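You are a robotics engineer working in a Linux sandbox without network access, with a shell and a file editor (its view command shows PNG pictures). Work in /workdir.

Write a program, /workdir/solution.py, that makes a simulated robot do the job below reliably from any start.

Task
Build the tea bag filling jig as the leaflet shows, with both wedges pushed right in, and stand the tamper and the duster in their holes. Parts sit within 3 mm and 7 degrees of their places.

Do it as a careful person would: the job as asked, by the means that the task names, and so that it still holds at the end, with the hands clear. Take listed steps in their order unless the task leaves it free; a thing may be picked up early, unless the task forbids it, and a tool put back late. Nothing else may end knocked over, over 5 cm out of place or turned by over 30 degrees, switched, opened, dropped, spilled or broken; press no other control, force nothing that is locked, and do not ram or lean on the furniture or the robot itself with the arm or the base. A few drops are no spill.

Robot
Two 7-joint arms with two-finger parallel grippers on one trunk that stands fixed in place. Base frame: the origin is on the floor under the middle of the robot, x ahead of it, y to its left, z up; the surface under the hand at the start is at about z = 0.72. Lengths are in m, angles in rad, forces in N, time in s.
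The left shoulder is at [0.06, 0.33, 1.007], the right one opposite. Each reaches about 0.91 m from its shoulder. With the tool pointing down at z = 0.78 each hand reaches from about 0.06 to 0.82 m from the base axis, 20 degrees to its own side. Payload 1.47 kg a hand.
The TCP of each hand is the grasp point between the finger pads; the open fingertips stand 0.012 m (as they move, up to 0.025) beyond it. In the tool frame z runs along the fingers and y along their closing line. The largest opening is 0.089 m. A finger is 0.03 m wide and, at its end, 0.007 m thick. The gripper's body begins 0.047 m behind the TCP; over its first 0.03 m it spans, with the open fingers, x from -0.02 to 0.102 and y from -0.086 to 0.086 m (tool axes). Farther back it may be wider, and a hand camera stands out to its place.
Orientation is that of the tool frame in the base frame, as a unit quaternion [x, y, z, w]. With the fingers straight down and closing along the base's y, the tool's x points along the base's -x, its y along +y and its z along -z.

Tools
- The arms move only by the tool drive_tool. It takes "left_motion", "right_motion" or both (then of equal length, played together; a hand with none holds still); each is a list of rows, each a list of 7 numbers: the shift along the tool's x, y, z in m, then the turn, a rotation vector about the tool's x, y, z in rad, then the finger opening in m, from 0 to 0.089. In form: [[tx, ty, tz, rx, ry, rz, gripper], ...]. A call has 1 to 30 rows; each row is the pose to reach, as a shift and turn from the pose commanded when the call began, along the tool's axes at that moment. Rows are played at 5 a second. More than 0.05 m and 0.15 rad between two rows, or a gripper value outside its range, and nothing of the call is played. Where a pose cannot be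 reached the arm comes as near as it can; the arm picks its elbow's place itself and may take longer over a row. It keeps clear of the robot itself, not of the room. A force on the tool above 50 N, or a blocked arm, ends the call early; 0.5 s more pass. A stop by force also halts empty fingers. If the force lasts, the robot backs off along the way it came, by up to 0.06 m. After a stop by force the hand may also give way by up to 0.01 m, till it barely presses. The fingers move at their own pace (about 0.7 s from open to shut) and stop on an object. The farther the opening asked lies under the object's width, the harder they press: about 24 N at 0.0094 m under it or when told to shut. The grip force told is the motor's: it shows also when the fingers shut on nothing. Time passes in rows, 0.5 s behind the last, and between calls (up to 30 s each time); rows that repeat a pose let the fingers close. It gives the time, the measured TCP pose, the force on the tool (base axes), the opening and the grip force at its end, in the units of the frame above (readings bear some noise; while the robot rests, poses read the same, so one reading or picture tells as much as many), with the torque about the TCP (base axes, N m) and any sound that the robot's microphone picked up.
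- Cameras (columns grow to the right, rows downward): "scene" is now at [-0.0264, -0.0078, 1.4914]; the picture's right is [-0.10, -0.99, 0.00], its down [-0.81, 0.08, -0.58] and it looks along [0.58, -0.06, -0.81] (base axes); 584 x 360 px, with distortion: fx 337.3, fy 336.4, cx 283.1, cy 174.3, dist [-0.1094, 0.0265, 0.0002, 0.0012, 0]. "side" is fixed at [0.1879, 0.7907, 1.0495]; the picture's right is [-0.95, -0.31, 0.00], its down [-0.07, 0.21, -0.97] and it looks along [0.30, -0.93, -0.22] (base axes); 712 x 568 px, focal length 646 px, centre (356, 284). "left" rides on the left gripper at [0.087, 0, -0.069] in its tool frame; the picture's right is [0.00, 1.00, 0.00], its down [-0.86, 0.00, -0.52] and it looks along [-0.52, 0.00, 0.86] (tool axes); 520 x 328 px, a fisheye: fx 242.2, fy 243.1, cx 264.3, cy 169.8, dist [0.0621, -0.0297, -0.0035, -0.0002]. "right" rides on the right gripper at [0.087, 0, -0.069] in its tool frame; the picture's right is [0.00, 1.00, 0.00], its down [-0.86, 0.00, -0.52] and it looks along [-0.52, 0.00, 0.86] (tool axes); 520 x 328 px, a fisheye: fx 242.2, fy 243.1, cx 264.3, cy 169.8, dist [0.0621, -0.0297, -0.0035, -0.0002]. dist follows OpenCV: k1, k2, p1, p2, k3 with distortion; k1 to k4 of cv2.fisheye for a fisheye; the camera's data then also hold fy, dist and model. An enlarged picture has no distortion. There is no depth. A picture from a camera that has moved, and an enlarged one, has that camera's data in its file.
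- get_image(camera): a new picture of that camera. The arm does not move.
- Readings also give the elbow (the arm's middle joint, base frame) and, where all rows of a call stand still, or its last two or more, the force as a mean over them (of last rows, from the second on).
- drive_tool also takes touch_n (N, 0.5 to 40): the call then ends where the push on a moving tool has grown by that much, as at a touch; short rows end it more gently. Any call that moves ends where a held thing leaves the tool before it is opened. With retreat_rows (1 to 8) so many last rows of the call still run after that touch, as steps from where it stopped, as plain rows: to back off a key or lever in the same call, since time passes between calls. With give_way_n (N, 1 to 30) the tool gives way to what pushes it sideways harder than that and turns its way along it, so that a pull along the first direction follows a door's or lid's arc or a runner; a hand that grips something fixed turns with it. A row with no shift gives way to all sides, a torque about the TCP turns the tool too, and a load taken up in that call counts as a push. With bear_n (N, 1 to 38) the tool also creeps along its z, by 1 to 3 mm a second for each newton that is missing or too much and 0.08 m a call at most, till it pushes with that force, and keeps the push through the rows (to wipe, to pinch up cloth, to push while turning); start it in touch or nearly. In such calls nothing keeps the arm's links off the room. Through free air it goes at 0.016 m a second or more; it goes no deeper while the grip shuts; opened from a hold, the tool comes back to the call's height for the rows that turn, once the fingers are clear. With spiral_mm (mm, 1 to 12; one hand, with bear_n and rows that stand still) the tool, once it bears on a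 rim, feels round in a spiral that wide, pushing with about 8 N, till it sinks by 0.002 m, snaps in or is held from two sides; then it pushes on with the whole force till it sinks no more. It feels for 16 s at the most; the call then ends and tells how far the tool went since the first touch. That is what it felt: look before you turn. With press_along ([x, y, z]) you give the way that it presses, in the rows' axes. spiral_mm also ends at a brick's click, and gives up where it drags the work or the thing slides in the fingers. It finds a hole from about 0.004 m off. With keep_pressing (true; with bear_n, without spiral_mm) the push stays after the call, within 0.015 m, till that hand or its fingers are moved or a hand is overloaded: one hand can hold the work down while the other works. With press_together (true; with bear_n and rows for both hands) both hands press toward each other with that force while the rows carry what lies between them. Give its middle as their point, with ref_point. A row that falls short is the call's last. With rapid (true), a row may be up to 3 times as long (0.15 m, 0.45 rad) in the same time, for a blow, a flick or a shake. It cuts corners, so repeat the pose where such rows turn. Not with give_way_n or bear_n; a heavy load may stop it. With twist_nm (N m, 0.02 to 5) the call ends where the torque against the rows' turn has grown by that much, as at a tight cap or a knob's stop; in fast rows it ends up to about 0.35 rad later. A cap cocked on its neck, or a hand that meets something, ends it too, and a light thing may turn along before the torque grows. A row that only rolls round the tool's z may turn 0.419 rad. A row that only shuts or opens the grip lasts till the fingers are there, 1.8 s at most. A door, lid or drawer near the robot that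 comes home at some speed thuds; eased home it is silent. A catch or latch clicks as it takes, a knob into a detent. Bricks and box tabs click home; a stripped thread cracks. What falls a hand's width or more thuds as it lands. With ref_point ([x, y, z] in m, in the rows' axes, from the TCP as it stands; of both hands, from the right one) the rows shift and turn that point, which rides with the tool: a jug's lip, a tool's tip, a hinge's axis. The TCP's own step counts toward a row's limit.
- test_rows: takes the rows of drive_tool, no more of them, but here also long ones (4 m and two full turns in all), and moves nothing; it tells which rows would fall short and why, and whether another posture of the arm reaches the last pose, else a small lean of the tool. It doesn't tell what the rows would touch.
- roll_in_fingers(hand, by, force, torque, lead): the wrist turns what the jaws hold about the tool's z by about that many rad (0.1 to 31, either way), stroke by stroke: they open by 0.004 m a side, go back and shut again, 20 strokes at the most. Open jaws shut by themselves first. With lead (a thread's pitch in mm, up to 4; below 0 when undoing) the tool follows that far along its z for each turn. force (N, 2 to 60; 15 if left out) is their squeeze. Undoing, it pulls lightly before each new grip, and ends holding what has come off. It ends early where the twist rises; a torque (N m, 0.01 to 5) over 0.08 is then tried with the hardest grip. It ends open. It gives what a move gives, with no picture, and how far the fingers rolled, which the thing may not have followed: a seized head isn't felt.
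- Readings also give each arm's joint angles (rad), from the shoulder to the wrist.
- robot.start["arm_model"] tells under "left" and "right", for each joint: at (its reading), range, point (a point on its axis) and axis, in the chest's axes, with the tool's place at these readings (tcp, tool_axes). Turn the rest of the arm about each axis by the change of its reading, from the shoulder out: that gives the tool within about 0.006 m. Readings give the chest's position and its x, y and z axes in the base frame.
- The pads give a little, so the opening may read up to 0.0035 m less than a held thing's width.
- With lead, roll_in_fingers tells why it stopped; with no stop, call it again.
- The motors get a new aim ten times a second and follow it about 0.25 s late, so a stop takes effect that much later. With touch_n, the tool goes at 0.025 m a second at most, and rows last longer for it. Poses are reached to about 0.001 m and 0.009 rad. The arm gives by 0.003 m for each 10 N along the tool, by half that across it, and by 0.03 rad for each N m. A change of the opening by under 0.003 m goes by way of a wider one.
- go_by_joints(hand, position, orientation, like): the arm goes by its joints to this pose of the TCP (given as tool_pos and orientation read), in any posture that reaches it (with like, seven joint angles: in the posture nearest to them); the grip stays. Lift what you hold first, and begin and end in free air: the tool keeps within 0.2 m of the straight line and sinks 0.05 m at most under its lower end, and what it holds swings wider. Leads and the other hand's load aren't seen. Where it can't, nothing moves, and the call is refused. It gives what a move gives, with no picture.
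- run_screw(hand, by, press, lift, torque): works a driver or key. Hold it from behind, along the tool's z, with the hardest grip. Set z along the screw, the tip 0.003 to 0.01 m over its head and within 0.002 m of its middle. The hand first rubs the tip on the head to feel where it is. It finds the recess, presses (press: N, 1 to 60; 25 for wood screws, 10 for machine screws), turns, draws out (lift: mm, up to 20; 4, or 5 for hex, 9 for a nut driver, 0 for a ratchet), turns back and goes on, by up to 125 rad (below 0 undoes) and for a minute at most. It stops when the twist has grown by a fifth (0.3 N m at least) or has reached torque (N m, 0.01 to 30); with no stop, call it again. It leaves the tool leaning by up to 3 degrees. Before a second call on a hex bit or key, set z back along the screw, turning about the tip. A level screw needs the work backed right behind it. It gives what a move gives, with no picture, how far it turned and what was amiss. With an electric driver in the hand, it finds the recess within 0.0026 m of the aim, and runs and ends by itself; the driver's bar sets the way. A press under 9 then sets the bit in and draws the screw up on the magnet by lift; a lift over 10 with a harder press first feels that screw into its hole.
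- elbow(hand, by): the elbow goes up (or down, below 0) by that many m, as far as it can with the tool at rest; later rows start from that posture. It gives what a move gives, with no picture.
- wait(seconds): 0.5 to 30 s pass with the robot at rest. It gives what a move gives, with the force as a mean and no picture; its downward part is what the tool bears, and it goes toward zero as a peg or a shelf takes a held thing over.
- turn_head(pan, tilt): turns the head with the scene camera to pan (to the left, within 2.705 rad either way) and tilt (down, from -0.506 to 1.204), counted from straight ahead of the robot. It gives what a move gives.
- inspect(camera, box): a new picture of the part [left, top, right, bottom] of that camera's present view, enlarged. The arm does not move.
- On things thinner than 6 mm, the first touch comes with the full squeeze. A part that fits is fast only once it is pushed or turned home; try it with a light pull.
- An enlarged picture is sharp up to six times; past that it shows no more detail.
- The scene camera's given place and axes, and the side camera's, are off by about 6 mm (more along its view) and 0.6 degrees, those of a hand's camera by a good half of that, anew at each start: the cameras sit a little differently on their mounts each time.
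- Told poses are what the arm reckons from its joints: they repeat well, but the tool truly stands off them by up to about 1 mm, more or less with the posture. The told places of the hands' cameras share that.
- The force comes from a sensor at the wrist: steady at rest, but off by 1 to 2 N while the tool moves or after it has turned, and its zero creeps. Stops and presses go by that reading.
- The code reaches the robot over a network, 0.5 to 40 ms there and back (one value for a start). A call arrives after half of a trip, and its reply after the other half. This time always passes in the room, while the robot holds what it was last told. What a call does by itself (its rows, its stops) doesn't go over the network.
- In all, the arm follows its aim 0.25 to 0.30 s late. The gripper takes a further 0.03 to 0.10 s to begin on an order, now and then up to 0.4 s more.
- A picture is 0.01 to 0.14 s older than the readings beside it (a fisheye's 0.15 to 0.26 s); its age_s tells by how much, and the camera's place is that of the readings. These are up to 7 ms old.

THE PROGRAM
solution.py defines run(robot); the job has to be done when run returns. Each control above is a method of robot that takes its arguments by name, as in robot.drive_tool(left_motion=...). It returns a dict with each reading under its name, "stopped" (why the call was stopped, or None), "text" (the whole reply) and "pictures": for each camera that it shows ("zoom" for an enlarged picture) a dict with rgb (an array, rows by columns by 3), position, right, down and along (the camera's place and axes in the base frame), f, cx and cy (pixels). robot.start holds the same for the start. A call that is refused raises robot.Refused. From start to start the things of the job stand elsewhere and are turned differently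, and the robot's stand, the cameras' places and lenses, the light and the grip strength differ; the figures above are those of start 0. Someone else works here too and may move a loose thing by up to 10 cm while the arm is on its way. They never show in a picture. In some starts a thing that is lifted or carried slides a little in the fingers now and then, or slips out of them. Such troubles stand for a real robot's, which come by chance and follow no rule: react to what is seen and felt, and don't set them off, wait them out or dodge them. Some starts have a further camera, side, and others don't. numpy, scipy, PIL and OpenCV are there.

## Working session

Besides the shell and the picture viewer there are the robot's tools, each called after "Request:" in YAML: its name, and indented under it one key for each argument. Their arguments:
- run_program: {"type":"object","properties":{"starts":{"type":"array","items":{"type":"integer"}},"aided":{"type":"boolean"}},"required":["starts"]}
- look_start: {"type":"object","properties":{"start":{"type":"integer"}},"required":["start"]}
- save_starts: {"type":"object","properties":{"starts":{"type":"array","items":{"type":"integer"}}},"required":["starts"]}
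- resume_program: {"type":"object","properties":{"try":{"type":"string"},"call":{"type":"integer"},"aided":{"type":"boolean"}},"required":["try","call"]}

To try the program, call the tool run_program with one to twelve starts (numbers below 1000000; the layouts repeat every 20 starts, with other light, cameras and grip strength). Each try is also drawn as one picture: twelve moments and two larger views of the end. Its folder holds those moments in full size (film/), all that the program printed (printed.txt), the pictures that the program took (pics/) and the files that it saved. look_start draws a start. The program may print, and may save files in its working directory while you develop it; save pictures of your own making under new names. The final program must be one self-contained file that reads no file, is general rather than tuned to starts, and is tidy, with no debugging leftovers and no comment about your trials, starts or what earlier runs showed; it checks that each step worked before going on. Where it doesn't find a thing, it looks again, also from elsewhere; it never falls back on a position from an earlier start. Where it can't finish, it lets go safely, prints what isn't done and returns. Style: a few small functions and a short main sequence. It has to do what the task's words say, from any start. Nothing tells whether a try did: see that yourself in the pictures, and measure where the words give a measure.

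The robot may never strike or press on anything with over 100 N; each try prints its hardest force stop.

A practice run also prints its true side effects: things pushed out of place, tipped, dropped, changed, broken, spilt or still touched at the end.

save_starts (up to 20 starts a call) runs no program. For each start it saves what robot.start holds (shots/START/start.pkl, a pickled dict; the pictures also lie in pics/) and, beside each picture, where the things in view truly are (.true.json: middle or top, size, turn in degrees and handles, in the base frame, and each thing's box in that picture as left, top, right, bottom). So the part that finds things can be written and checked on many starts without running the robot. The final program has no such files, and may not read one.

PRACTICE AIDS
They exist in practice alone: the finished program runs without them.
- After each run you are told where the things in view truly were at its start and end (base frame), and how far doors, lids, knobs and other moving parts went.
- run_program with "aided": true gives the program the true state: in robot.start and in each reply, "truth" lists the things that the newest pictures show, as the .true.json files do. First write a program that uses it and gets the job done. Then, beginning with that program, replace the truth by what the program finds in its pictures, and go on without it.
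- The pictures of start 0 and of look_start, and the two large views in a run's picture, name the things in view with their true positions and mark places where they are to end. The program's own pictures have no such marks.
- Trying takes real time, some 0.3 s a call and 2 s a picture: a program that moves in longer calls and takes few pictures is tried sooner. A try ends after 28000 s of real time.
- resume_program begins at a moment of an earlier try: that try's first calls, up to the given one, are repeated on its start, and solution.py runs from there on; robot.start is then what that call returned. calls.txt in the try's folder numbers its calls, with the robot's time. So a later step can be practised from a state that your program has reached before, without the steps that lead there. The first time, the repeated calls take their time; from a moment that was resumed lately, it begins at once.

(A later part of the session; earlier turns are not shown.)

```bash
cd /workdir; cat src/c_arm.py src/d_plan.py src/e_hand.py
```

```text
# ---------------------------------------------------------------- the arms' joints

LINK_RADIUS = 0.05


class Joints:
    """Kinematics of one arm, for many postures at once; solutions leave the third joint as it is."""

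    def __init__(self, model, chest):
        self.points, self.axes = np.array(model["point"]) + chest, unit(np.array(model["axis"]))
        self.zero, self.limits = np.array(model["at"]), np.array(model["range"])
        self.tool = np.eye(4)
        self.tool[:3] = np.column_stack([*model["tool_axes"], np.array(model["tcp"]) + chest])
        self.side = np.sign(self.points[0, 1])

    def forward(self, angles):
        """Tool poses, and the points and directions of the joints' axes."""
        pose, points, axes = np.tile(np.eye(4), (len(angles), 1, 1)), [], []
        for point, axis, turn in zip(self.points, self.axes, (angles - self.zero).T):
            points.append(pose[:, :3, :3] @ point + pose[:, :3, 3])
            axes.append(pose[:, :3, :3] @ axis)
            step = np.tile(np.eye(4), (len(angles), 1, 1))
            step[:, :3, :3] = Rotation.from_rotvec(turn[:, None] * axis).as_matrix()
            step[:, :3, 3] = point - step[:, :3, :3] @ point
            pose = pose @ step
        return pose @ self.tool, np.stack(points, 1), np.stack(axes, 1)

    def seeds(self, poses):
        """Rough angles for the poses, with the elbow upright."""
        angles = np.tile([0, 0, 0, 1.6, 0, 1.4, 0.0], (len(poses), 1))
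        out = poses[:, :3, 3] - 0.2 * poses[:, :3, 2] - self.points[0]
        angles[:, 0] = -self.side * np.arctan2(out[:, 1], out[:, 0])
        now, _, axes = self.forward(angles)
        angles[:, 6] = np.arctan2(np.sum(np.cross(now[:, :3, 1], poses[:, :3, 1]) * axes[:, 6], axis=1),
                                  np.sum(now[:, :3, 1] * poses[:, :3, 1], axis=1))
        return angles

    def solve(self, poses, seed=None):
        """Joint angles for the poses, and how awkward each is (infinite where it is out of reach)."""
        angles, free = self.seeds(poses) if seed is None else np.tile(seed, (len(poses), 1)), [0, 1, 3, 4, 5, 6]
        for _ in range(22):
            now, points, axes = self.forward(angles)
            error = np.c_[poses[:, :3, 3] - now[:, :3, 3], 0.3 * turn_of(poses @ inverse(now))]
            slopes = np.concatenate([np.cross(axes, now[:, None, :3, 3] - points), 0.3 * axes], axis=2)[:, free]
            step = np.linalg.solve(slopes @ slopes.transpose(0, 2, 1) + 2e-4 * np.eye(6), slopes @ error[..., None])
            angles[:, free] += step[..., 0] * np.minimum(1, 0.35 / (np.abs(step).max(axis=1) + 1e-9))
        angles[:, 6] = (angles[:, 6] + np.pi) % (2 * np.pi) - np.pi
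        room = np.minimum(angles - self.limits[:, 0], self.limits[:, 1] - angles)
        slack = np.c_[room[:, 6] - 0.15, room[:, 3] - 0.1, angles[:, 3] - 0.75, angles[:, 5] - 0.2,
                      1.9 - np.abs(angles[:, 4])]
        reached = (np.linalg.norm(error, axis=1) < 2 * MM) & (slack.min(axis=1) > 0)
        awkward = np.sum(np.maximum(0, 1 - slack / 0.4) ** 2, axis=1) + 2 * np.maximum(0, angles[:, 0] - 0.6)
        return angles, np.where(reached, awkward, np.inf)

    def balls(self, angles):
        """Centres of balls of radius LINK_RADIUS that cover the links."""
        _, points, axes = self.forward(angles)
        shoulder, elbow, wrist, flange = (points[:, k] for k in (1, 3, 4, 6))
        bend = wrist + axes[:, 4] * np.sum((elbow - wrist) * axes[:, 4], axis=1, keepdims=True)
        centres = [a + (b - a) * t for a, b in ((shoulder, elbow), (bend, wrist)) for t in np.linspace(0.1, 1, 6)]
        above = axes[:, 6] * np.sum((wrist - flange) * axes[:, 6], axis=1, keepdims=True)
        centres += [elbow + 0.085 * self.side * axes[:, 3], bend + 0.04 * self.side * axes[:, 3],
                    wrist - 0.05 * self.side * axes[:, 5], flange + 0.6 * above, flange + 1.1 * above]
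        return np.stack(centres, 1)

# ---------------------------------------------------------------- room for the hand

@dataclass(eq=False)
class Thing:
    kind: str
    pose: np.ndarray
    locked: bool = False

    @property
    def body(self):
        return SHAPES[self.kind], self.pose

    @property
    def middle(self):
        return carry(self.pose, SHAPES[self.kind].middle)


TABLE_Z = 0.72
TABLE_X, TABLE_Y = (-250, 85), (-460, 440)                 # the working area round the base, in mm
SURROUNDINGS = Shape([block((-900, 600), (-585, -485), (-100, 900)),                       # the wall
                      np.vstack([block((85, 270), (-455, -20), (0,)), block((232, 270), (-455, -20), (275,))]),
                      np.vstack([block((90, 270), (5, 435), (0,)), block((120, 270), (5, 435), (273,))])], step=6)
UNSURVEYED = Shape([block(TABLE_X, TABLE_Y, (0, 150))], step=20)
PARKED = {side: Shape([block((-200, 370), (side * 265, side * 530), (960, 1500))], step=20) for side in (-1, 1)}


def clearance(shape, pose, bodies, limit):
    """The least gap between a shape and the bodies, up to the limit."""
    for other, place in bodies:
        into = inverse(place) @ pose
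        middle = carry(into, shape.middle)
        if np.linalg.norm(middle - np.clip(middle, other.low, other.high)) < shape.radius + limit:
            limit = other.gaps(carry(into, shape.skin), limit).min()
            limit = shape.gaps(carry(inverse(into), other.skin), limit).min()
    return limit


def least_gaps(points, bodies, limit):
    """For each set of points, the least gap to the bodies, up to the limit."""
    low, high = points.reshape(-1, 3).min(axis=0), points.reshape(-1, 3).max(axis=0)
    gaps = np.full(len(points), limit)
    for shape, pose in bodies:
        middle = carry(pose, shape.middle)
        if np.linalg.norm(middle - np.clip(middle, low, high)) < shape.radius + limit:
            gaps = np.minimum(gaps, shape.gaps(carry(inverse(pose), points), limit).min(axis=1))
    return gaps


def link_room(joints, angles, walls):
    """For each posture, the least gap between the arm's links and the walls."""
    return least_gaps(joints.balls(angles), walls, 0.05 + LINK_RADIUS) - LINK_RADIUS


def lowest(shape, pose):
    return carry(pose, shape.corners)[:, 2].min()


@dataclass(eq=False)
class Grip:
    tool: np.ndarray        # the tool's pose in the part's frame
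    width: float
    cost: float

    def hand(self, slack):
        return hand_shape(round(min(self.width + slack, 0.089) / MM))


# For each part: the closing axis, the width, the point between the pads, how far the fingertips go
# past that point (all in mm), and a cost that ranks the grips.
HOLDS = {
    "holder": [(Y, 34, (0, 0, 38), 11, 0), (Y, 34, (0, 0, 43), 7, 0.4), (X, 50, (0, 0, 38), 11, 0.3),
               (X, 50, (0, 0, 43), 7, 0.7)],
    "upright": [(X, 14, (0, 0, 104), 14, 0), (X, 14, (0, 0, 116), 10, 0.4), (Y, 26, (0, 0, 113), 12, 0.2),
                (Y, 40, (0, 0, 86), 10, 0.3)],
    "bar": [(Y, 54, (x, 0, 6), 4, abs(x) / 25) for x in (*range(-45, 46, 15), -170, -120, 120, 170)],
    "wedge": [(side * across, 18, (x, 0, 9), 6.5, cost) for side in (-1, 1)
              for across, x, cost in ((Y, 20, 0), (Y, 11, 2), (Z, 11, 2))],
    "funnel": [(Y, 52, (0, 0, 69), 12, 0)],
    "tamper": [(Y, 22, (0, 0, 83), 12, 0)],
    "duster": [(Y, 18, (0, 0, 56), 10, 0), (Y, 20, (0, 0, 72), 12, 0.5)],
}
LIFTING_COST = 3                             # a grip that costs more is only good for sliding a part
SPINS = {"holder": 2, "upright": 2, "bar": 2, "wedge": 1, "funnel": 24, "tamper": 24, "duster": 24}


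@lru_cache(None)
def grips(kind):
    """All ways to hold a part: each hold with the fingers leaning about the closing axis."""
    found = []
    for across, width, point, past, cost in HOLDS[kind]:
        level = np.eye(4)
        down = -X if across[2] else -Z
        level[:3] = np.column_stack([np.cross(across, down), across, down, np.array(point) * MM])
        for lean in np.arange(-180, 180, 10) * DEG:
            reach = past * MM - fingertip(width * MM) - (kind in ("bar", "wedge")) * 13 * MM * abs(np.sin(lean))
            grip = Grip(level @ frame(turn=Y * lean) @ frame(Z * reach), width * MM, cost)
            if clearance(grip.hand(8 * MM), grip.tool, [(SHAPES[kind], np.eye(4))], 0.01) > 3 * MM:
                found.append(grip)
    return found


def spins(kind):
    """The turns about its own axis that leave a part looking the same."""
    return np.array([frame(turn=Z * 2 * np.pi * k / SPINS[kind]) for k in range(SPINS[kind])])


@dataclass
class Stance:
    """A hand's pose at a part, with the part's matching pose and the spare opening of the fingers."""
    tool: np.ndarray
    part: np.ndarray
    slack: float
    cost: float


class Site:
    """The stances that one hand can take at one pose of a part, worked out as they are asked for."""

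    def __init__(self, joints, kind, pose, bodies, walls, table, rise, slacks, wanted):
        self.joints, self.bodies, self.walls, self.table = joints, bodies + walls, walls, table
        self.rise, self.slacks, self.wanted = rise, slacks, wanted
        self.parts, self.known = pose @ spins(kind), {}
        self.tools = np.array([self.parts @ grip.tool for grip in grips(kind)])
        lean = np.arccos(np.clip(-self.tools[..., 2, 2], -1, 1))
        tried = (lean < 66 * DEG) & (np.abs(self.tools[..., 2, 1]) < 0.3)
        self.costs, self.angles = np.full(lean.shape, np.inf), np.zeros((*lean.shape, 7))
        if tried.any():
            self.angles[tried], low = joints.solve(self.tools[tried])
            above, high = joints.solve(shifted(self.tools[tried], Z * rise))
            high[np.abs(above - self.angles[tried]).max(axis=1) > 1] = np.inf
            self.costs[tried] = 0.6 * low + 0.3 * high + (lean[tried] / (35 * DEG)) ** 2

    def best(self, index, grip):
        if index not in self.known:
            best = Stance(None, None, 0, np.inf)
            for k in np.argsort(self.costs[index]):
                for extra, slack in enumerate(self.slacks):
                    cost = self.costs[index, k] + 0.6 * extra
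                    if cost < best.cost:
                        cost += self.crowding(grip, slack, self.tools[index, k], self.angles[index, k])
                    if cost < best.cost:
                        best = Stance(self.tools[index, k], self.parts[k], slack, cost)
            self.known[index] = best
        return self.known[index]

    def crowding(self, grip, slack, tool, angles):
        """A cost for how near the hand and the arm come to things on the way down."""
        if lowest(grip.hand(0), tool) < self.table + 1.4 * MM:
            return np.inf
        room = min(self.wanted, link_room(self.joints, angles[None], self.walls)[0] - 5 * MM)
        for rise in np.array([0, 0.2, 0.45, 1]) * self.rise:
            room = clearance(grip.hand(slack), shifted(tool, Z * rise), self.bodies, room)
            if room < 0.2 * self.wanted:
                return np.inf
        return 4 * (1 - room / self.wanted) ** 2


def best_transfer(kind, source, target, lifting):
    """The cheapest grip that suits both sites: cost, grip and the two stances."""
    best = (np.inf, None, None, None)
    floor = np.array([grip.cost for grip in grips(kind)]) + source.costs.min(axis=1) + target.costs.min(axis=1)
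    for index in np.argsort(floor):
        if floor[index] >= best[0]:
            break
        grip = grips(kind)[index]
        if lifting and grip.cost > LIFTING_COST:
            continue
        down = target.best(index, grip)
        up = source.best(index, grip) if np.isfinite(down.cost) else down
        if grip.cost + up.cost + down.cost < best[0]:
            best = (grip.cost + up.cost + down.cost, grip, up, down)
    return best


@lru_cache(None)
def seats(kind):
    """Where the parts of a kind belong, in the base's frame."""
    bar_top, across = FLOOR + SHOULDER + BAR_THICK, Z * np.pi / 2
    places = {"holder": [((ROW_X, y, FLOOR), across) for y in POCKETS_Y],
              "upright": [((ROW_X, y, FLOOR), across) for y in POSTS_Y],
              "bar": [((ROW_X, 0, FLOOR + SHOULDER), across)],
              "wedge": [((ROW_X, y + np.sign(y) * 5.5, bar_top), np.sign(y) * across) for y in POSTS_Y],
              "funnel": [((ROW_X, y, bar_top - COLLAR), 0 * Z) for y in POCKETS_Y],
              **{tool: [((TOOL_X, y, FLOOR), 0 * Z)] for tool, y in TOOLS_Y.items()}}
    return [frame(np.array(place) * MM, turn) for place, turn in places.get(kind, ())]


def sits(kind, pose, seat):
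    """Whether a part is in its seat; a wedge counts once its tip has entered the tenon."""
    change, middle = inverse(seat) @ pose, SHAPES[kind].middle
    shift = carry(change, middle) - middle
    if kind == "wedge":
        shift[0] -= np.clip(shift[0], 0, 12 * MM)
    turn = np.abs(turn_of(change @ spins(kind))[:, 2]).min() * (SPINS[kind] <= 2)
    return np.linalg.norm(shift) < 3.5 * MM and change[2, 2] > np.cos(6 * DEG) and turn < 9 * DEG


# The ways in which a part can lie besides standing: the direction in the part that then points down.
FALLEN = {"holder": (X, Y, Z), "upright": (X, Y), "wedge": (X, Y, -Y, Z), "funnel": ((61, 0, -18), Z),
          "tamper": ((74, 0, -4),), "duster": (X,)}


@lru_cache(None)
def rests(kind):
    """The poses in which a part can rest on the plane z = 0, with its middle over the origin; standing first."""
    found = []
    for down in unit(np.array([-Z, *FALLEN.get(kind, ())])):
        pose = frame(turn=np.arccos(-down[2]) * (unit(np.cross(down, -Z)) if abs(down[2]) < 0.99 else Y))
        found.append(shifted(pose, -np.r_[carry(pose, SHAPES[kind].middle)[:2], lowest(SHAPES[kind], pose)]))
    return found


# ---------------------------------------------------------------- driving a hand

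POINTING_DOWN = frame(turn=Y * np.pi)
LENS = frame((0.087, 0, -0.069), Y * -0.544) @ frame(turn=Z * np.pi / 2)      # a hand's camera in its tool frame
WIDE_OPEN = 0.089


class Hand:
    """One arm with its gripper and camera.  aim is the commanded pose; grasp is the load's pose in the tool."""

    def __init__(self, robot, name, readings):
        self.robot, self.name, self.readings = robot, name, readings
        self.joints = Joints(robot.start["arm_model"][name], np.array(robot.start["chest position"]))
        self.side = int(self.joints.side)
        self.aim, self.opening = self.pose, WIDE_OPEN
        self.load = self.grasp = self.grip = None
        self.parked = False

    def reading(self, name):
        return np.array(self.readings[f"{self.name}_{name}"], float)

    @property
    def pose(self):
        return frame(self.reading("tool_pos"), Rotation.from_quat(self.reading("orientation")).as_rotvec())

    @property
    def load_pose(self):
        return self.pose @ self.grasp

    @property
    def shape(self):
        return hand_shape(int(np.clip(round(self.reading("finger_gap") / MM), 0, 89)))

    @property
    def holding(self):
        return self.load is not None and abs(self.reading("finger_gap") + MM - self.grip.width) < 4 * MM

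    def call(self, control, aim=None, **arguments):
        """Use one of the robot's controls; tells why it stopped early, if it did."""
        reply = getattr(self.robot, control)(**arguments)
        self.readings.update(reply)
        self.aim = self.pose if reply["stopped"] else self.aim if aim is None else aim
        return reply["stopped"]

    def move(self, *targets, speed=0.12, **options):
        """Go straight to a pose, or to several in turn."""
        steps = [np.zeros(6)]
        for target in targets:
            change = inverse(self.aim) @ target
            step = np.r_[change[:3, 3], turn_of(change)]
            count = max(np.linalg.norm((step - steps[-1])[:3]) / speed / 0.2, np.linalg.norm((step - steps[-1])[3:]) / 0.08)
            steps += list(np.linspace(steps[-1], step, 1 + int(np.clip(np.ceil(count), 1, 30 // len(targets))))[1:])
        rows = [[*step.tolist(), self.opening] for step in steps[1:]]
        return self.call("drive_tool", targets[-1], **{f"{self.name}_motion": rows}, **options)

    def rise(self, height, **options):
        return self.move(shifted(self.aim, Z * height), **options)

    def steer(self, *targets, **options):
        """Move so that the measured pose, rather than the commanded one, comes to the targets."""
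        lag = inverse(self.pose) @ self.aim
        return self.move(*(target @ lag for target in targets), **options)

    def swing(self, target, angles):
        """Go to a pose by the joints or, where that is refused, along the same path by rows."""
        try:
            return self.call("go_by_joints", target, hand=self.name, position=target[:3, 3].tolist(), like=angles.tolist(),
                             orientation=Rotation.from_matrix(target[:3, :3]).as_quat().tolist())
        except self.robot.Refused:
            path = self.joints.forward(np.linspace(self.reading("joint angles"), angles, 13))[0]
            stops = (self.move(*poses, speed=0.15) for poses in np.split(path[1:], 4))
            return next(filter(None, stops), None) or self.move(target)

    def rest(self, seconds=0.5):
        self.call("wait", seconds=seconds)

    def set_fingers(self, opening):
        self.opening = float(np.clip(opening, 0, WIDE_OPEN))
        self.call("drive_tool", **{f"{self.name}_motion": [[0, 0, 0, 0, 0, 0, self.opening]] * 3})
```

```bash
cd /workdir; cat src/f_bench.py src/g_survey.py src/h_find.py
```

```text
# ---------------------------------------------------------------- the bench: what is known, and getting about

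class Bench:
    """The two hands and all things on the table.  jig is the base's pose; table is where it stood at first."""

    def __init__(self, robot):
        self.robot, self.readings = robot, dict(robot.start)
        self.hands = [Hand(robot, name, self.readings) for name in ("right", "left")]
        self.jig = self.table = None
        self.things, self.surveyed = [], False
        self.mounts = {camera: np.eye(4) for camera in ("scene", "right", "left")}
        self.head, self.sightings = None, []

    def enlarge(self, camera, box):
        picture = self.robot.inspect(camera=camera, box=[int(v) for v in box])["pictures"]["zoom"]
        balls = np.vstack([hand.joints.balls(hand.reading("joint angles")[None])[0] for hand in self.hands])
        return View(picture, self.mounts[camera]).mask([(hand.shape, hand.pose) for hand in self.hands], balls)

    def look(self, camera, points):
        """An enlarged picture of the points."""
        lens = self.robot.start["pictures"][camera]
        poses = {"scene": self.head, **{hand.name: hand.pose @ LENS for hand in self.hands}}
        local = carry(inverse(poses[camera] @ self.mounts[camera]), points)
        radius = np.arctan2(np.linalg.norm(local[:, :2], axis=1), local[:, 2])[:, None]
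        radius = np.tan(np.minimum(radius, 1)) if camera == "scene" else radius
        pixels = lens["f"] * unit(local[:, :2]) * radius * (1 + lens["dist"][0] * radius ** 2) + (lens["cx"], lens["cy"])
        size, edge = np.array(lens["rgb"].shape[1::-1]), np.array([0 if camera == "scene" else 70, 0])
        low, high = np.maximum(pixels.min(axis=0) - 6, edge), np.minimum(pixels.max(axis=0) + 6, size - edge)
        middle = np.clip((low + high) / 2, 30, size - 30)
        return self.enlarge(camera, np.r_[np.minimum(low, middle - 30), np.maximum(high, middle + 30)])

    def of_kind(self, *kinds):
        return [thing for thing in self.things if thing.kind in kinds]

    def seated(self, thing):
        return any(sits(thing.kind, thing.pose, self.jig @ seat) for seat in seats(thing.kind))

    def loose(self, *kinds):
        return [thing for thing in self.of_kind(*kinds) if not self.seated(thing)]

    def bodies(self, *but):
        """All that stands on the table, without the things named and those in a hand."""
        held = [hand.load for hand in self.hands]
        found = [thing.body for thing in self.things if thing not in but and thing not in held]
        return found if self.surveyed else found + [(UNSURVEYED, self.table)]

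    def walls(self, hand):
        return [(SURROUNDINGS, self.table), (PARKED[-hand.side], np.eye(4))]

    def room(self, hand, poses, angles):
        """For each posture: the gap of hand and load to the things on the table, and of the whole arm to the walls."""
        dots = np.vstack([hand.shape.dots] + ([carry(hand.grasp, SHAPES[hand.load.kind].dots)] if hand.load else []))
        dots, walls = carry(poses, dots), self.walls(hand)
        return (np.minimum(least_gaps(dots, self.bodies(), 0.04), dots[..., 2].min(axis=1) - self.jig[2, 3]),
                np.minimum(least_gaps(dots, walls, 0.04), link_room(hand.joints, angles, walls)))

    def lifts(self, hand, pose, seed=None):
        """Some poses in free air straight above a pose, with their joint angles."""
        poses = np.array([shifted(pose, Z * height) for height in np.arange(0, 0.25, 0.02)])
        angles, costs = hand.joints.solve(poses, seed)
        if seed is not None:
            angles[0], costs[0] = seed, 0
        free = np.isfinite(costs) & (self.room(hand, poses, angles)[0] > 0.024)
        return list(zip(poses[free], angles[free]))[:7:2]

    def shortfall(self, hand, postures):
        """By how much the arm comes nearer to things than wanted while its joints run through the postures."""
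        path = np.vstack([np.linspace(a, b, 2 + int(np.max(np.abs(b - a) * (30, 30, 20, 30, 15, 15, 6))))
                          for a, b in zip(postures, postures[1:])])
        poses, share = hand.joints.forward(path)[0], np.linspace(0, 1, len(path))
        if poses[:, 2, 3].min() < poses[[0, -1], 2, 3].min() - 0.04:
            return np.inf
        table, walls = self.room(hand, poses, path)
        ends = np.minimum(walls[0] + 0.05 * share, walls[-1] + 0.05 * (1 - share))
        if table.min() < 0.014 or walls.min() < min(0.005, ends.min() - 0.003):
            return np.inf
        return max(0, np.max(np.minimum(ends, 0.025) - walls), 0.02 - table.min())

    def route(self, hand, goal):
        """A way to a pose: up, across by the joints (if need be with a detour), and down."""
        pairs = list(product(self.lifts(hand, hand.aim, hand.reading("joint angles")), self.lifts(hand, goal)))
        pairs.sort(key=lambda pair: pair[0][0][2, 3] + pair[1][0][2, 3])
        chance, best = np.random.default_rng(0), (np.inf, None)
        for trial in range(150 if pairs else 0):
            route = list(pairs[trial % len(pairs)])
            if trial >= len(pairs):
                via = route[0][1] + (route[1][1] - route[0][1]) * chance.uniform(0, 1, 7)
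                via += chance.normal(0, 0.2, 7) * (1, 1, 0, 1, 0, 0, 0)
                route.insert(1, (hand.joints.forward(via[None])[0][0], via))
                if not np.isfinite(hand.joints.solve(route[1][0][None], via)[1][0]):
                    continue
            best = min(best, (self.shortfall(hand, [angles for _, angles in route]), route), key=lambda b: b[0])
            if best[0] <= 0.0002 * max(5, trial - len(pairs)):
                break
        if best[1] is None:
            raise Trouble(f"the {hand.name} hand has no free way")
        return best[1]

    def go(self, hand, goal):
        route, hand.parked = self.route(hand, goal), False
        stop = route[0][0][2, 3] > hand.aim[2, 3] + MM and hand.move(route[0][0], speed=0.15)
        for pose, angles in route[1:]:
            stop = stop or hand.swing(pose, angles)
        stop = stop or (route[-1][0][2, 3] > goal[2, 3] + MM and hand.move(goal))
        if stop:
            raise Trouble(f"the {hand.name} hand was stopped on its way ({stop})")
        if np.abs(hand.pose - goal).max() > 0.03:
            raise Trouble(f"the {hand.name} hand did not get to its goal")

    def travel(self, hand, goal):
        """Bring a hand to a pose in free air, with the other one out of the way."""
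        for other in self.hands:
            if other is not hand:
                self.park(other)
        self.go(hand, goal)

    def park(self, hand):
        if not hand.parked:
            y = 0.38 if hand.side > 0 else np.clip(self.table[1, 3] - 0.36, -0.44, -0.37)
            self.go(hand, frame((0.26, y, 1.06), Z * np.pi) @ POINTING_DOWN)
            hand.parked = True

    def awkwardness(self, hand, poses, gap):
        """How awkward each pose is; infinite where it is out of reach or leaves less than the gap to things."""
        angles, costs = hand.joints.solve(np.array(poses))
        table, walls = self.room(hand, np.array(poses), angles)
        return np.where((table > gap) & (walls > 0.015), costs, np.inf)

    def vantage(self, hand, target, heading, distance):
        """A free pose from which the hand's camera looks at the target, about along the heading."""
        options = []
        for swerve, pitch, scale in product((0, -20, 20, -45, 45), (65, 55, 75, 45), (1, 0.85, 1.15)):
            pose = frame(turn=Z * (heading + swerve * DEG)) @ frame(turn=Y * (pitch - 59) * DEG) @ POINTING_DOWN
            pose = shifted(pose, target - carry(pose @ LENS, Z * distance * scale))
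            options.append((pose, abs(swerve) / 40 + abs(pitch - 65) / 30 + 3 * abs(scale - 1)))
        costs = self.awkwardness(hand, [pose for pose, _ in options], 0.035) + [cost for _, cost in options]
        return options[costs.argmin()][0] if np.isfinite(costs.min()) else None

# ---------------------------------------------------------------- pictures of the table

def outline(pose, xs, ys, zs):
    return carry(pose, block(xs, ys, zs) * MM)


def find_base(bench):
    """The jig's rough pose from the head's camera."""
    shape = SHAPES["base"]
    height, width = bench.robot.start["pictures"]["scene"]["rgb"].shape[:2]
    for pan, tilt in ((-0.15, 0.95), (-0.4, 0.9), (0.15, 0.9)):
        bench.hands[0].call("turn_head", pan=pan, tilt=tilt)
        bench.hands[0].rest()
        view = bench.enlarge("scene", (0.25 * width, 0.15 * height, 0.75 * width, 0.75 * height))
        match = search(shape, frame((0.6, -0.05, TABLE_Z)), [view], spread_of((130, 130, 1), (0.1, 0.1, 1)), most=5000)
        match = search(shape, match.pose, [view], spread_of((6, 6, 0.5), (0.1, 0.1, 4)))
        if match.quality > 0.55:
            bench.head = view.told
            return match.pose
    raise Trouble("the jig's base is not to be seen")


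def calibrate(bench, camera, view):
    """With one more view of the base, work out anew the jig's pose and how the cameras sit on their mounts."""
    shape = SHAPES["base"]
    far = 5 if any(name == camera != "scene" for name, *_ in bench.sightings) else 18
    match = search(shape, bench.jig, [view], spread_of((far, far, far / 2), (0.4, 0.4, 0.5)), most=3000)
    if DEBUG: print(camera, round(match.quality, 2), round(match.seen, 2), fmt(match.pose))  #dev
    if match.quality < 0.65 or match.seen < 0.25:
        return
    index = view.visible(shape, match.pose)
    pixels, normals, _ = view.trace(carry(match.pose, shape.points[index]), shape.tangents[index] @ match.pose[:3, :3].T)
    offsets, clear = edge_offsets(view, pixels, normals, 1.5)
    weights = np.sqrt(50 * clear / len(index)) / (1 + (2 * offsets) ** 2)
    bench.sightings.append((camera, view, shape.points[index], pixels + offsets[:, None] * normals,
                            normals * weights[:, None]))
    spreads = np.ravel([np.repeat((3 * MM, 0.35 * DEG), 3) * (2 if name == "scene" else 1) for name in bench.mounts])

    def unpack(values):
        mounts = [frame(v[:3], v[3:]) for v in values[4:].reshape(-1, 6)]
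        return frame(values[:3], Z * values[3]), dict(zip(bench.mounts, mounts))

    def errors(values):
        jig, mounts = unpack(values)
        misses = [values[4:] / spreads, [(values[2] - TABLE_Z) / MM]]
        for name, seen, points, edges, across in bench.sightings:
            seen.pose = seen.told @ mounts[name]
            misses.append(np.sum((seen.project(carry(jig, points)) - edges) * across, axis=1))
        return np.concatenate(misses)

    bench.jig, bench.mounts = unpack(least_squares(errors, np.r_[bench.jig[:3, 3], 0, 0 * spreads], x_scale=0.01).x)
    bench.table = bench.jig


# Where the left hand's camera looks (the right one's mirrors it): heading, distance, target and width of the picture.
VANTAGES = ((15, 450, (-80, 220), (20, 440)), (90, 450, (-80, 250), (0, 440)), (90, 300, (0, -40), (-180, 180)),
            (-90, 300, (0, 40), (-180, 180)), (-80, 450, (-80, 170), (-160, 400)))


def table_pictures(bench):
    """Pictures of the table, each with its camera: from the head, and from each hand in several directions."""
    for hand in bench.hands[::-1]:
        bench.park(hand)
    for y in (-290, 0, 270):
        yield "scene", bench.look("scene", outline(bench.table, TABLE_X, (y - 180, y + 180), (0, 150)))
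    for hand, (heading, distance, (x, y), ys) in product(bench.hands[::-1], VANTAGES):
        target = carry(bench.table, np.array([x, hand.side * y, 0]) * MM)
        pose = bench.vantage(hand, target, hand.side * heading * DEG, distance * MM)
        if pose is not None and attempt(bench.travel, hand, pose):
            hand.rest()
            yield hand.name, bench.look(hand.name, outline(bench.table, TABLE_X, hand.side * np.array(ys), (0, 100)))


def first_views(bench):
    """Find the base, calibrate the cameras on it, and return views of the whole table."""
    bench.jig = bench.table = find_base(bench)
    for camera in bench.mounts:
        calibrate(bench, camera, bench.look(camera, carry(bench.jig, SHAPES["base"].corners * 1.2)))
    pictures = []
    for camera, view in table_pictures(bench):
        calibrate(bench, camera, view)
        pictures.append((camera, view))
    for camera, view in pictures:
        view.pose = view.told @ bench.mounts[camera]
    return [view for _, view in pictures]


# ---------------------------------------------------------------- finding the things

WOOD, BLUE, RED, BROWN, GREY = (0.3, 1.0), (-2, -0.25), (0.7, 2), (0.12, 0.8), (-0.15, 0.15)     # ranges of warmth

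# For each kind: how many there are, the turn after which it looks the same, its colour, and points (mm) that show it.
LOOKS = {
    "bar": (1, 180, WOOD, [(0, 0, 11), *block((-165, -62, 62, 165), (-20, 20), (11,))]),
    "tool rack": (1, 360, WOOD, [(0, 0, 23), *block((-22, 22), (-100, -55, 58, 100), (23,))]),
    "funnel rack": (1, 90, WOOD, [(0, 0, 29), *block((-52, 52), (-20, 20), (29,)), *block((-20, 20), (-52, 52), (29,))]),
    "upright": (2, 180, WOOD, [(0, 0, 90), (0, 0, 121), *block((0,), (-14, 14), (35, 85))]),
    "holder": (4, 180, BLUE, [(0, 0, 10), *block((-19, 19), (-11, 11), (10,))]),
    "duster": (1, 0, RED, [(0, 0, 45), (0, 0, 32)]),
    "tamper": (1, 0, BROWN, [(0, 0, 82), (0, 0, 55)]),
    "funnel": (4, 0, GREY, [(0, 0, 65), (0, 0, 45)]),
    "wedge": (2, 360, BROWN, [(10, 0, 10), (15, 0, 6), (-5, 0, 5)]),
}
RACK_PLACES = {"upright": [("tool rack", (0, y, 4), np.pi / 2) for y in (85, 30)],
               "tamper": [("tool rack", (0, -25, 4), 0)], "duster": [("tool rack", (0, -80, 4), 0)],
               "funnel": [("funnel rack", place, 0) for place in block((-42, 42), (-42, 42), (4,))]}
ON_THE_TABLE = spread_of((10, 10, 0.5), (0.3, 0.3, 12))


def coloured(views, points, colour):
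    """The share of sightings in which each set of points has the colour."""
    tints = warmth(views, points)
    return np.sum((tints > colour[0]) & (tints < colour[1]), axis=(0, 2)) / (np.isfinite(tints).sum(axis=(0, 2)) + 0.1)


def candidates(bench, kind, views, step, rest):
    """Poses on the table at which the views' colours allow a thing of this kind to rest in this way."""
    _, period, colour, cores = LOOKS[kind]
    cores, least = np.array(cores) * MM, {BLUE: 0.35, WOOD: 0.7}.get(colour, 0.6)
    core = carry(rest, cores[0])
    spots = product(np.arange(*TABLE_X, step / MM), np.arange(*TABLE_Y, step / MM), [core[2] / MM])
    spots = carry(bench.table, np.array(list(spots))[:, None] * MM)
    spots = spots[(coloured(views, spots, colour) > 0.7 * least) & (least_gaps(spots, bench.bodies(), 0.01) > 2 * MM)]
    period = max(period, 1) if abs(rest[2, 2]) > 0.99 else 360
    turns = np.arange(0, period * DEG, min(1.2 * step / SHAPES[kind].radius, 15 * DEG))
    poses = np.repeat([[frame(turn=Z * turn) @ shifted(rest, -core) for turn in turns]], len(spots), axis=0)
    poses[:, :, :3, 3] += spots
    poses = poses.reshape(-1, 4, 4)
    return poses[coloured(views, carry(poses, cores), colour) > least] if len(poses) else poses


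def mark_of(shape, match, views):
    """How far the views bear a match out, from 0 to 2."""
    return scores(shape, match.pose[None], views, 2.5 * MM)[0] + match.quality


def matches_among(bench, shape, poses, views, step, count):
    """Fits that start from the most promising poses, each with its mark."""
    poses, marks = shortlist(shape, poses, views, step)
    middles, found = carry(poses, shape.middle[None])[:, 0], []
    while len(found) < count and np.any(marks > 0.15):
        best = marks.argmax()
        marks[np.linalg.norm(middles - middles[best], axis=1) < max(0.015, 0.25 * shape.radius)] = 0
        match = fit(shape, poses[best], views, ON_THE_TABLE, bench.bodies(), 1.2 * step)
        found.append((mark_of(shape, match, views), match.pose))
    return found


def find(bench, kind, views, ways, earlier=()):
    """Add the best matches of a kind that rest in one of these ways and do not run into what is known."""
    shape, missing = SHAPES[kind], LOOKS[kind][0] - len(bench.of_kind(kind))
    step = 0.008 if shape.radius > 0.08 else 0.005
    places = [rack.pose @ frame(np.array(place) * MM, Z * turn)
              for name, place, turn in RACK_PLACES.get(kind, ()) for rack in bench.of_kind(name)]
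    matches = matches_among(bench, shape, np.array([*places, *earlier]).reshape(-1, 4, 4), views, step, 8)
    for rest in ways:
        matches += matches_among(bench, shape, candidates(bench, kind, views, step, rest), views, step, 2 * missing + 3)
    for mark, pose in sorted(matches, key=lambda pair: -pair[0]):
        dots = carry(pose, shape.dots)
        room = least_gaps(dots[None, dots[:, 2] > carry(pose, shape.middle)[2]], bench.bodies(), 0.01)[0]
        log("   find", kind, round(mark, 2), round(room * 1000), fmt(inverse(bench.jig) @ pose))  #dev
        if len(bench.of_kind(kind)) < LOOKS[kind][0] and mark > 0.95 and room > -4 * MM:
            bench.things.append(Thing(kind, pose))


def survey(bench):
    """Find everything for the first time."""
    views = first_views(bench)
    keep_survey(bench, views)  #dev
    bench.things, bench.surveyed = [Thing("base", bench.jig)], True
    for kind in LOOKS:
        find(bench, kind, views, rests(kind)[:1])


def follow_base(bench, views):
    """Move the jig, with all that is seated in it, to where the views show its base."""
    jig = [thing for thing in bench.things if thing.kind == "base" or bench.seated(thing)]
    for reach in (4, 50):
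        match = search(SHAPES["base"], bench.jig, views, spread_of((reach, reach, 0.3), (0.05, 0.05, 0.5 + reach / 6)),
                       [thing.body for thing in jig[1:]] if reach < 10 else (), most=5000)
        log("   base", round(match.quality, 2), fmt(inverse(bench.jig) @ match.pose))  #dev
        if match.quality > 0.6:
            for thing in jig:
                thing.pose = match.pose @ inverse(bench.jig) @ thing.pose
            bench.jig = match.pose
            return


def take_stock(bench):
    """Look over the whole table again: keep what is still in its place and seek the rest, standing or fallen."""
    bench.surveyed = False
    views = [view for _, view in table_pictures(bench)]
    keep_survey(bench, views)  #dev
    bench.surveyed, lost = True, []
    follow_base(bench, views)
    for thing in bench.things[1:]:
        match = fit(SHAPES[thing.kind], thing.pose, views, spread_of((2, 2, 1), (1, 1, 2)), bench.bodies(thing))
        log("   stock", thing.kind, bench.seated(thing), round(match.quality, 2), round(mark_of(SHAPES[thing.kind], match, views), 2), fmt(inverse(thing.pose) @ match.pose))  #dev
        thing.pose = match.pose
        if match.quality < (0.55 if bench.seated(thing) else 0.72):
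            lost.append(thing)
    bench.things = [thing for thing in bench.things if thing not in lost]
    for kind, (count, *_) in LOOKS.items():
        if len(bench.of_kind(kind)) < count:
            find(bench, kind, views, rests(kind), [thing.pose for thing in lost if thing.kind == kind])
```

```bash
cd /workdir; cat src/i_plan.py src/j_work.py src/k_main.py
```

```text
# ---------------------------------------------------------------- choosing what to move, and how

ORDER = ("holder", "upright", "bar", "wedge", "funnel", "tamper", "duster")


@dataclass
class Plan:
    cost: float
    hand: Hand
    thing: Thing
    grip: Grip
    up: Stance
    down: Stance


def sites(bench, thing, pose, fetching):
    """For each hand, its stances for taking a thing from a pose or for leaving it there."""
    sizes = (0.08, (16 * MM, 9 * MM), 12 * MM) if fetching else (0.05, (6 * MM,), 6 * MM)
    return [Site(hand.joints, thing.kind, pose, bench.bodies(thing), bench.walls(hand), bench.jig[2, 3], *sizes)
            for hand in bench.hands]


def cheapest(plans):
    return min(filter(None, plans), key=lambda plan: plan.cost, default=None)


def transfer(bench, thing, sources, targets, lifting=True):
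    """The best plan for moving a thing between two lists of sites, or None."""
    found = [(hand, *best_transfer(thing.kind, source, target, lifting))
             for hand, source, target in zip(bench.hands, sources, targets)]
    return cheapest(Plan(cost, hand, thing, *rest) for hand, cost, *rest in found if np.isfinite(cost))


def direct(bench, thing, pose, lifting=True):
    return transfer(bench, thing, sites(bench, thing, thing.pose, True), sites(bench, thing, pose, False), lifting)


def free_places(bench, thing, count):
    """The roomiest places on the table, well apart."""
    places = carry(bench.table, block(range(-170, 41, 10), range(-350, 351, 10), (0,)) * MM)
    bodies = bench.bodies(thing) + [(SURROUNDINGS, bench.table)]
    marks = least_gaps(places[:, None] + np.array([Z * 0.01, Z * 0.07]), bodies, 0.1)
    roomy, found = marks > SHAPES[thing.kind].radius * 0.7 + 0.01, []
    marks -= 0.05 * np.linalg.norm(places - thing.middle, axis=1)
    while len(found) < count and roomy.any():
        found.append(places[roomy][marks[roomy].argmax()])
        roomy &= np.linalg.norm(places - found[-1], axis=1) > 0.08
    return found


def spots(bench, thing, place, rest):
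    """The poses in which a thing can rest at a place in one way."""
    headings = 8 if rest[2, 2] < 0.99 else max(1, 8 // SPINS[thing.kind])
    poses = [frame(place, Z * k * np.pi / 4) @ rest for k in range(headings)]
    return [pose for pose in poses if clearance(SHAPES[thing.kind], pose, bench.bodies(thing), 0.01) > 8 * MM]


def stopover(bench, thing, goal=None, ways=1):
    """A plan that takes a thing to a free spot on the table, from where it can go on to the goal."""
    sources, targets = sites(bench, thing, thing.pose, True), goal is not None and sites(bench, thing, goal, False)
    for rest, place in product(rests(thing.kind)[:ways], free_places(bench, thing, 3)):
        plans = []
        for spot in spots(bench, thing, place, rest):
            plan = transfer(bench, thing, sources, sites(bench, thing, spot, False))
            onward = plan and (transfer(bench, thing, sites(bench, thing, spot, True), targets) if targets else plan)
            if onward:
                plans.append(replace(plan, cost=plan.cost + onward.cost))
        if plans:
            return cheapest(plans)
    return None


def slide(bench, thing, goal):
    """A plan that slides a thing a little, to where it can be taken to the goal."""
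    targets = sites(bench, thing, goal, False)
    for shift in (-0.012, -0.007, 0.012, -0.02):
        pose = shifted(thing.pose, X * shift)
        if (clearance(SHAPES[thing.kind], pose, bench.bodies(thing), 0.01) > 3 * MM
                and transfer(bench, thing, sites(bench, thing, pose, True), targets)):
            return direct(bench, thing, pose, lifting=False)
    return None


def make_way(bench, things, goal):
    """Plans, or None, for a first move that helps one of the things to the goal, the plainest first."""
    for thing in things:
        yield slide(bench, thing, goal) if thing.kind == "bar" else stopover(bench, thing, goal, len(rests(thing.kind)))
    for thing in things:
        if thing.pose[2, 2] < 0:
            for place in free_places(bench, thing, 1):
                yield stopover(bench, thing, shifted(rests(thing.kind)[0], place), len(rests(thing.kind)))
    gaps = {other: min(clearance(*other.body, [thing.body], 0.1) for thing in things if thing is not other)
            for other in bench.loose(*ORDER) if other.kind != "bar" and things != [other]}
    for other in sorted(gaps, key=gaps.get):
        if gaps[other] < 0.08:
            yield stopover(bench, other)


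# ---------------------------------------------------------------- picking a part up and setting it in

DEPTHS = {"bar": 32 * MM, "wedge": 21 * MM, "funnel": COLLAR * MM}      # how far a part goes in, if not 16 mm
CARRIERS = {"bar": ("base", "upright"), "wedge": ("upright", "bar"), "funnel": ("upright", "bar")}     # else the base
IN_THE_FINGERS = spread_of((4, 1, 4), (0.7, 5, 0.7))                    # how a part may slide, in the tool frame
PINCHED = 32 * MM                                                       # a tenon with a wedge's head against it


def around(kind, pose, margin):
    shape = SHAPES[kind]
    return carry(pose, block(*np.c_[shape.low - margin, shape.high + margin]))


def pick(bench, plan):
    hand, thing = plan.hand, plan.thing
    hand.set_fingers(plan.grip.width + plan.up.slack)
    bench.travel(hand, shifted(plan.up.tool, Z * 0.07))
    hand.rest()
    view = bench.look(hand.name, around(thing.kind, plan.up.part, 0.015))
    match = search(SHAPES[thing.kind], plan.up.part, [view], spread_of((3, 3, 0.7), (0.4, 0.4, 3)), bench.bodies(thing))
    keep("pick", thing.kind, match.pose, [view], hand, bench)  #dev
    log("pick", thing.kind, hand.name, "moved", fmt(inverse(plan.up.part) @ match.pose), round(match.quality, 2), round(match.seen, 2))  #dev
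    if match.quality < 0.6:
        raise Trouble(f"the {thing.kind} is not where it was")
    thing.pose = match.pose
    if hand.steer(thing.pose @ plan.grip.tool, touch_n=5):
        raise Trouble(f"the fingers met something on the way to the {thing.kind}")
    hand.set_fingers(plan.grip.width - 12 * MM)
    hand.load, hand.grip, hand.grasp = thing, plan.grip, inverse(plan.grip.tool)
    if not hand.holding:
        raise Trouble(f"the fingers did not close on the {thing.kind}")


@lru_cache(None)
def carrier_shape(kinds):
    return joined([(SHAPES[kind], seat) for kind in kinds for seat in seats(kind) or [np.eye(4)]])


def close_views(bench, hand, thing, pose, seat):
    """Views of a thing near its seat from the hand and the head, their poses corrected by what carries the seat."""
    kinds = CARRIERS.get(thing.kind, ("base",))
    points = np.vstack([around(thing.kind, pose, 0.01), around(thing.kind, seat, 0.03)])
    blockers = bench.bodies(thing, *bench.of_kind(*kinds)) + [(SHAPES[thing.kind], pose)]
    spread = spread_of((1.6, 4 if thing.kind == "wedge" else 1.6, 1.6), (0.2, 0.2, 0.2))
    hand.rest()
    views = [bench.look(camera, points) for camera in (hand.name, "scene")]
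    matches = [search(carrier_shape(kinds), bench.jig, [view], spread, blockers, frame(seat[:3, 3])) for view in views]
    for view, match in zip(views, matches):
        log("  reg", fmt(inverse(frame(seat[:3, 3])) @ match.pose @ inverse(bench.jig) @ frame(seat[:3, 3])), round(match.quality, 2), round(match.seen, 2))  #dev
        if match.quality > 0.5:
            view.pose = bench.jig @ inverse(match.pose) @ view.pose
    if max(match.quality for match in matches) < 0.5:
        raise Trouble("the jig is not where it was")
    return views


def sight_load(bench, hand, views, tool):
    """Measure how the part sits in the fingers; tool is the hand's pose as the views have it."""
    thing = hand.load
    match = search(SHAPES[thing.kind], tool @ hand.grasp, views, IN_THE_FINGERS, bench.bodies(), tool, most=3000)
    keep("held", thing.kind, match.pose, views, hand, bench)  #dev
    log("  held", fmt(inverse(tool) @ match.pose @ inverse(hand.grasp)), round(match.quality, 2), round(match.seen, 2))  #dev
    if match.quality < 0.5 or not hand.holding:
        raise Trouble(f"the {thing.kind} is not seen in the hand")
    hand.grasp = inverse(tool) @ match.pose


def sight_seat(bench, hand, seat):
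    """Measure the part in the hand against its seat; gives the seat's pose as the arm reckons it."""
    views = close_views(bench, hand, hand.load, hand.load_pose, seat)
    correction = views[0].pose @ inverse(views[0].told @ bench.mounts[hand.name])
    sight_load(bench, hand, views, correction @ hand.pose)
    log("  vs seat", fmt(inverse(seat) @ correction @ hand.load_pose))  #dev
    return inverse(correction) @ seat


def insert(bench, hand, seat):
    """Line the part up with its seat and slip it in by touch, backing out and looking again if it catches."""
    kind = hand.load.kind
    depth = DEPTHS.get(kind, 16 * MM)
    out, end, force, lift = (seat[:3, 0], 7 * MM, 3, 0.5 * MM) if kind == "wedge" else (Z, -3 * MM, 6, 0)

    def tool(aim, short, above=0.0):
        return shifted(aim, out * short + Z * (above + lift)) @ inverse(hand.grasp)

    bench.travel(hand, tool(seat, depth + 3 * MM, 0.02))
    hand.steer(tool(sight_seat(bench, hand, seat), depth + 3 * MM, 0.006), touch_n=force)
    for _ in range(5):
        aim = sight_seat(bench, hand, seat)
        hand.steer(tool(aim, depth + 3 * MM), touch_n=force)
        hand.steer(tool(aim, depth + 0.5 * MM), tool(aim, end), speed=0.02, touch_n=force)
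        aim = sight_seat(bench, hand, seat)
        if sits(kind, hand.load_pose, aim):
            return
        short = (hand.load_pose - aim)[:3, 3] @ out
        log("  CAUGHT", kind, round(short * 1000, 1))  #dev
        hand.move(shifted(hand.aim, out * max(depth + 7 * MM - short, 4 * MM)), touch_n=2 * force)
    raise Trouble(f"the {kind} does not go in")


def set_down(bench, hand, spot):
    """Put the part in the hand on the table by touch."""
    bench.travel(hand, shifted(spot, Z * 0.025) @ inverse(hand.grasp))
    hand.rest()
    sight_load(bench, hand, [bench.look(hand.name, around(hand.load.kind, hand.load_pose, 0.015))], hand.pose)
    if not hand.steer(*(shifted(spot, Z * height) @ inverse(hand.grasp) for height in (0.008, -0.008)), touch_n=3):
        raise Trouble(f"the {hand.load.kind} does not meet the table")


def release(hand, slack):
    hand.load.pose = hand.load_pose
    hand.set_fingers(hand.grip.width + slack)
    hand.load = None
    hand.rise(0.08, speed=0.08)


def confirm(bench, hand, thing, seat):
    """See that a part has stayed in its seat."""
    wedge = thing.kind == "wedge"
    guess = seat @ frame(X * 8 * MM * (wedge and not thing.locked))
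    views = close_views(bench, hand, thing, guess, seat)
    spread = spread_of((5 if wedge else 1.5, 1.5, 2), (1, 1, 1.5))
    match = search(SHAPES[thing.kind], guess, views, spread, bench.bodies(thing), guess)
    keep("seated", thing.kind, match.pose, views, hand, bench)  #dev
    log("  seated", fmt(inverse(seat) @ match.pose), round(match.quality, 2), round(match.seen, 2))  #dev
    thing.pose = match.pose
    if match.quality < 0.55 or not sits(thing.kind, thing.pose, seat):
        raise Trouble(f"the {thing.kind} is not in its seat")


def bring(bench, kind, seat):
    """Set a part of this kind into the seat or, if none can be taken there as things stand, make way for one."""
    things = bench.loose(kind)
    if not things:
        raise Trouble(f"no {kind} is to be seen")
    plan = cheapest(direct(bench, thing, seat) for thing in things)
    log("PLAN", kind, fmt(inverse(bench.jig) @ seat), plan and (plan.hand.name, round(plan.cost, 2)))  #dev
    if plan:
        pick(bench, plan)
        insert(bench, plan.hand, plan.down.part)
        release(plan.hand, plan.down.slack)
        confirm(bench, plan.hand, plan.thing, plan.down.part)
        return
    plan = next(filter(None, make_way(bench, things, seat)), None)
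    if plan is None:
        raise Trouble(f"there is no way to bring a {kind} to its seat")
    log("MAKE WAY", plan.thing.kind, plan.hand.name, round(plan.cost, 2), fmt(inverse(bench.jig) @ plan.up.part), fmt(inverse(bench.jig) @ plan.down.part))  #dev
    pick(bench, plan)
    if plan.thing.kind == "bar":
        plan.hand.move(shifted(plan.hand.aim, (plan.down.part - plan.up.part)[:3, 3]), speed=0.015, touch_n=8)
    else:
        set_down(bench, plan.hand, plan.down.part)
    release(plan.hand, plan.down.slack)


def pinch_home(bench, wedge, seat):
    """Squeeze the wedge's head against the tenon, so that no force goes into the loose base."""
    short = np.clip((inverse(seat) @ wedge.pose)[0, 3], 0, 0.02)
    middle = seat @ frame((3.5 * MM, 0, 11.5 * MM + fingertip(PINCHED)))
    options = [(bench.awkwardness(hand, [shifted(pose, Z * 0.03)], 0)[0] + 0.5 * hand.parked, hand, pose)
               for hand in bench.hands for pose in (middle @ frame(turn=Z * turn * DEG) @ POINTING_DOWN for turn in (-90, 90))]
    cost, hand, pose = min(options, key=lambda option: option[0])
    if not np.isfinite(cost):
        raise Trouble("the wedge is out of reach")
    log("PINCH", hand.name, round(short * 1000, 1))  #dev
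    hand.set_fingers(PINCHED + short + 14 * MM)
    bench.travel(hand, shifted(pose, seat[:3, 0] * short / 2 + Z * 0.03))
    if hand.steer(shifted(pose, seat[:3, 0] * short / 2), touch_n=4):
        raise Trouble("the fingers met something on the way to the wedge")
    for share in (0.35, 0):
        hand.opening = PINCHED + 2 * share * short
        hand.steer(shifted(pose, seat[:3, 0] * share * short), speed=0.005)
    hand.set_fingers(0)
    hand.rest()
    wedge.locked = abs(hand.reading("finger_gap") - PINCHED) < 1.5 * MM
    hand.set_fingers(PINCHED + 18 * MM)
    hand.rise(0.06, speed=0.08)
    confirm(bench, hand, wedge, seat)
    if not wedge.locked:
        raise Trouble("the wedge is not right in")


# ---------------------------------------------------------------- the job

SETBACKS, STEPS = 12, 60                     # the most that the program goes through


def open_steps(bench):
    """What is still to do, in the leaflet's order: a name, a function and its arguments."""
    for kind in ORDER:
        for seat in (bench.jig @ seat for seat in seats(kind)):
            thing = next((thing for thing in bench.of_kind(kind) if sits(kind, thing.pose, seat)), None)
            if thing is None:
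                yield f"{kind} to be set in", bring, kind, seat
            elif kind == "wedge" and not thing.locked:
                yield "wedge to be pushed right in", pinch_home, thing, seat


def put_aside(bench, hand):
    """Set the part in the hand down on a free spot, in a way that the present grip allows."""
    thing = hand.load
    poses = [spot for rest, place in product(rests(thing.kind), free_places(bench, thing, 3))
             for spot in spots(bench, thing, place, rest)]
    tools = [shifted(pose, Z * 0.025) @ inverse(hand.grasp) for pose in poses]
    costs = bench.awkwardness(hand, tools, 0.02) + [10 * (1 + tool[2, 2]) for tool in tools] if poses else [np.inf]
    set_down(bench, hand, poses[np.argmin(costs)] if np.isfinite(np.min(costs)) else thing.pose)


def free_hands(bench):
    """Leave nothing in the hands, and lift them clear."""
    for hand in bench.hands:
        if hand.holding:
            attempt(put_aside, bench, hand)
        if hand.holding:
            hand.rise(-0.2, touch_n=3)
        if hand.load:
            release(hand, 10 * MM)


def build(bench):
    """Work through the leaflet, taking stock after each setback and at the end."""
    setbacks, checked = 0, False
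    for _ in range(STEPS):
        step = next(open_steps(bench), None)
        if (step is None and checked) or setbacks == SETBACKS:
            break
        if step: snapshot(bench, step[0].split()[0])  #dev
        checked = step is None
        if checked or not attempt(step[1], bench, *step[2:]):
            setbacks += not checked
            free_hands(bench)
            attempt(take_stock, bench)


def run(robot):
    robot = Spy(robot)  #dev
    bench = Bench(robot)
    if "STATE" in globals(): bench = restore(robot, STATE)  #dev
    if bench.surveyed or attempt(survey, bench):
        build(bench)
        for hand in bench.hands:
            attempt(bench.park, hand)
    undone = [step[0] for step in open_steps(bench)] if bench.things else ["everything"]
    print("Not done: " + ", ".join(undone) + "." if undone else "The jig is built.")
```

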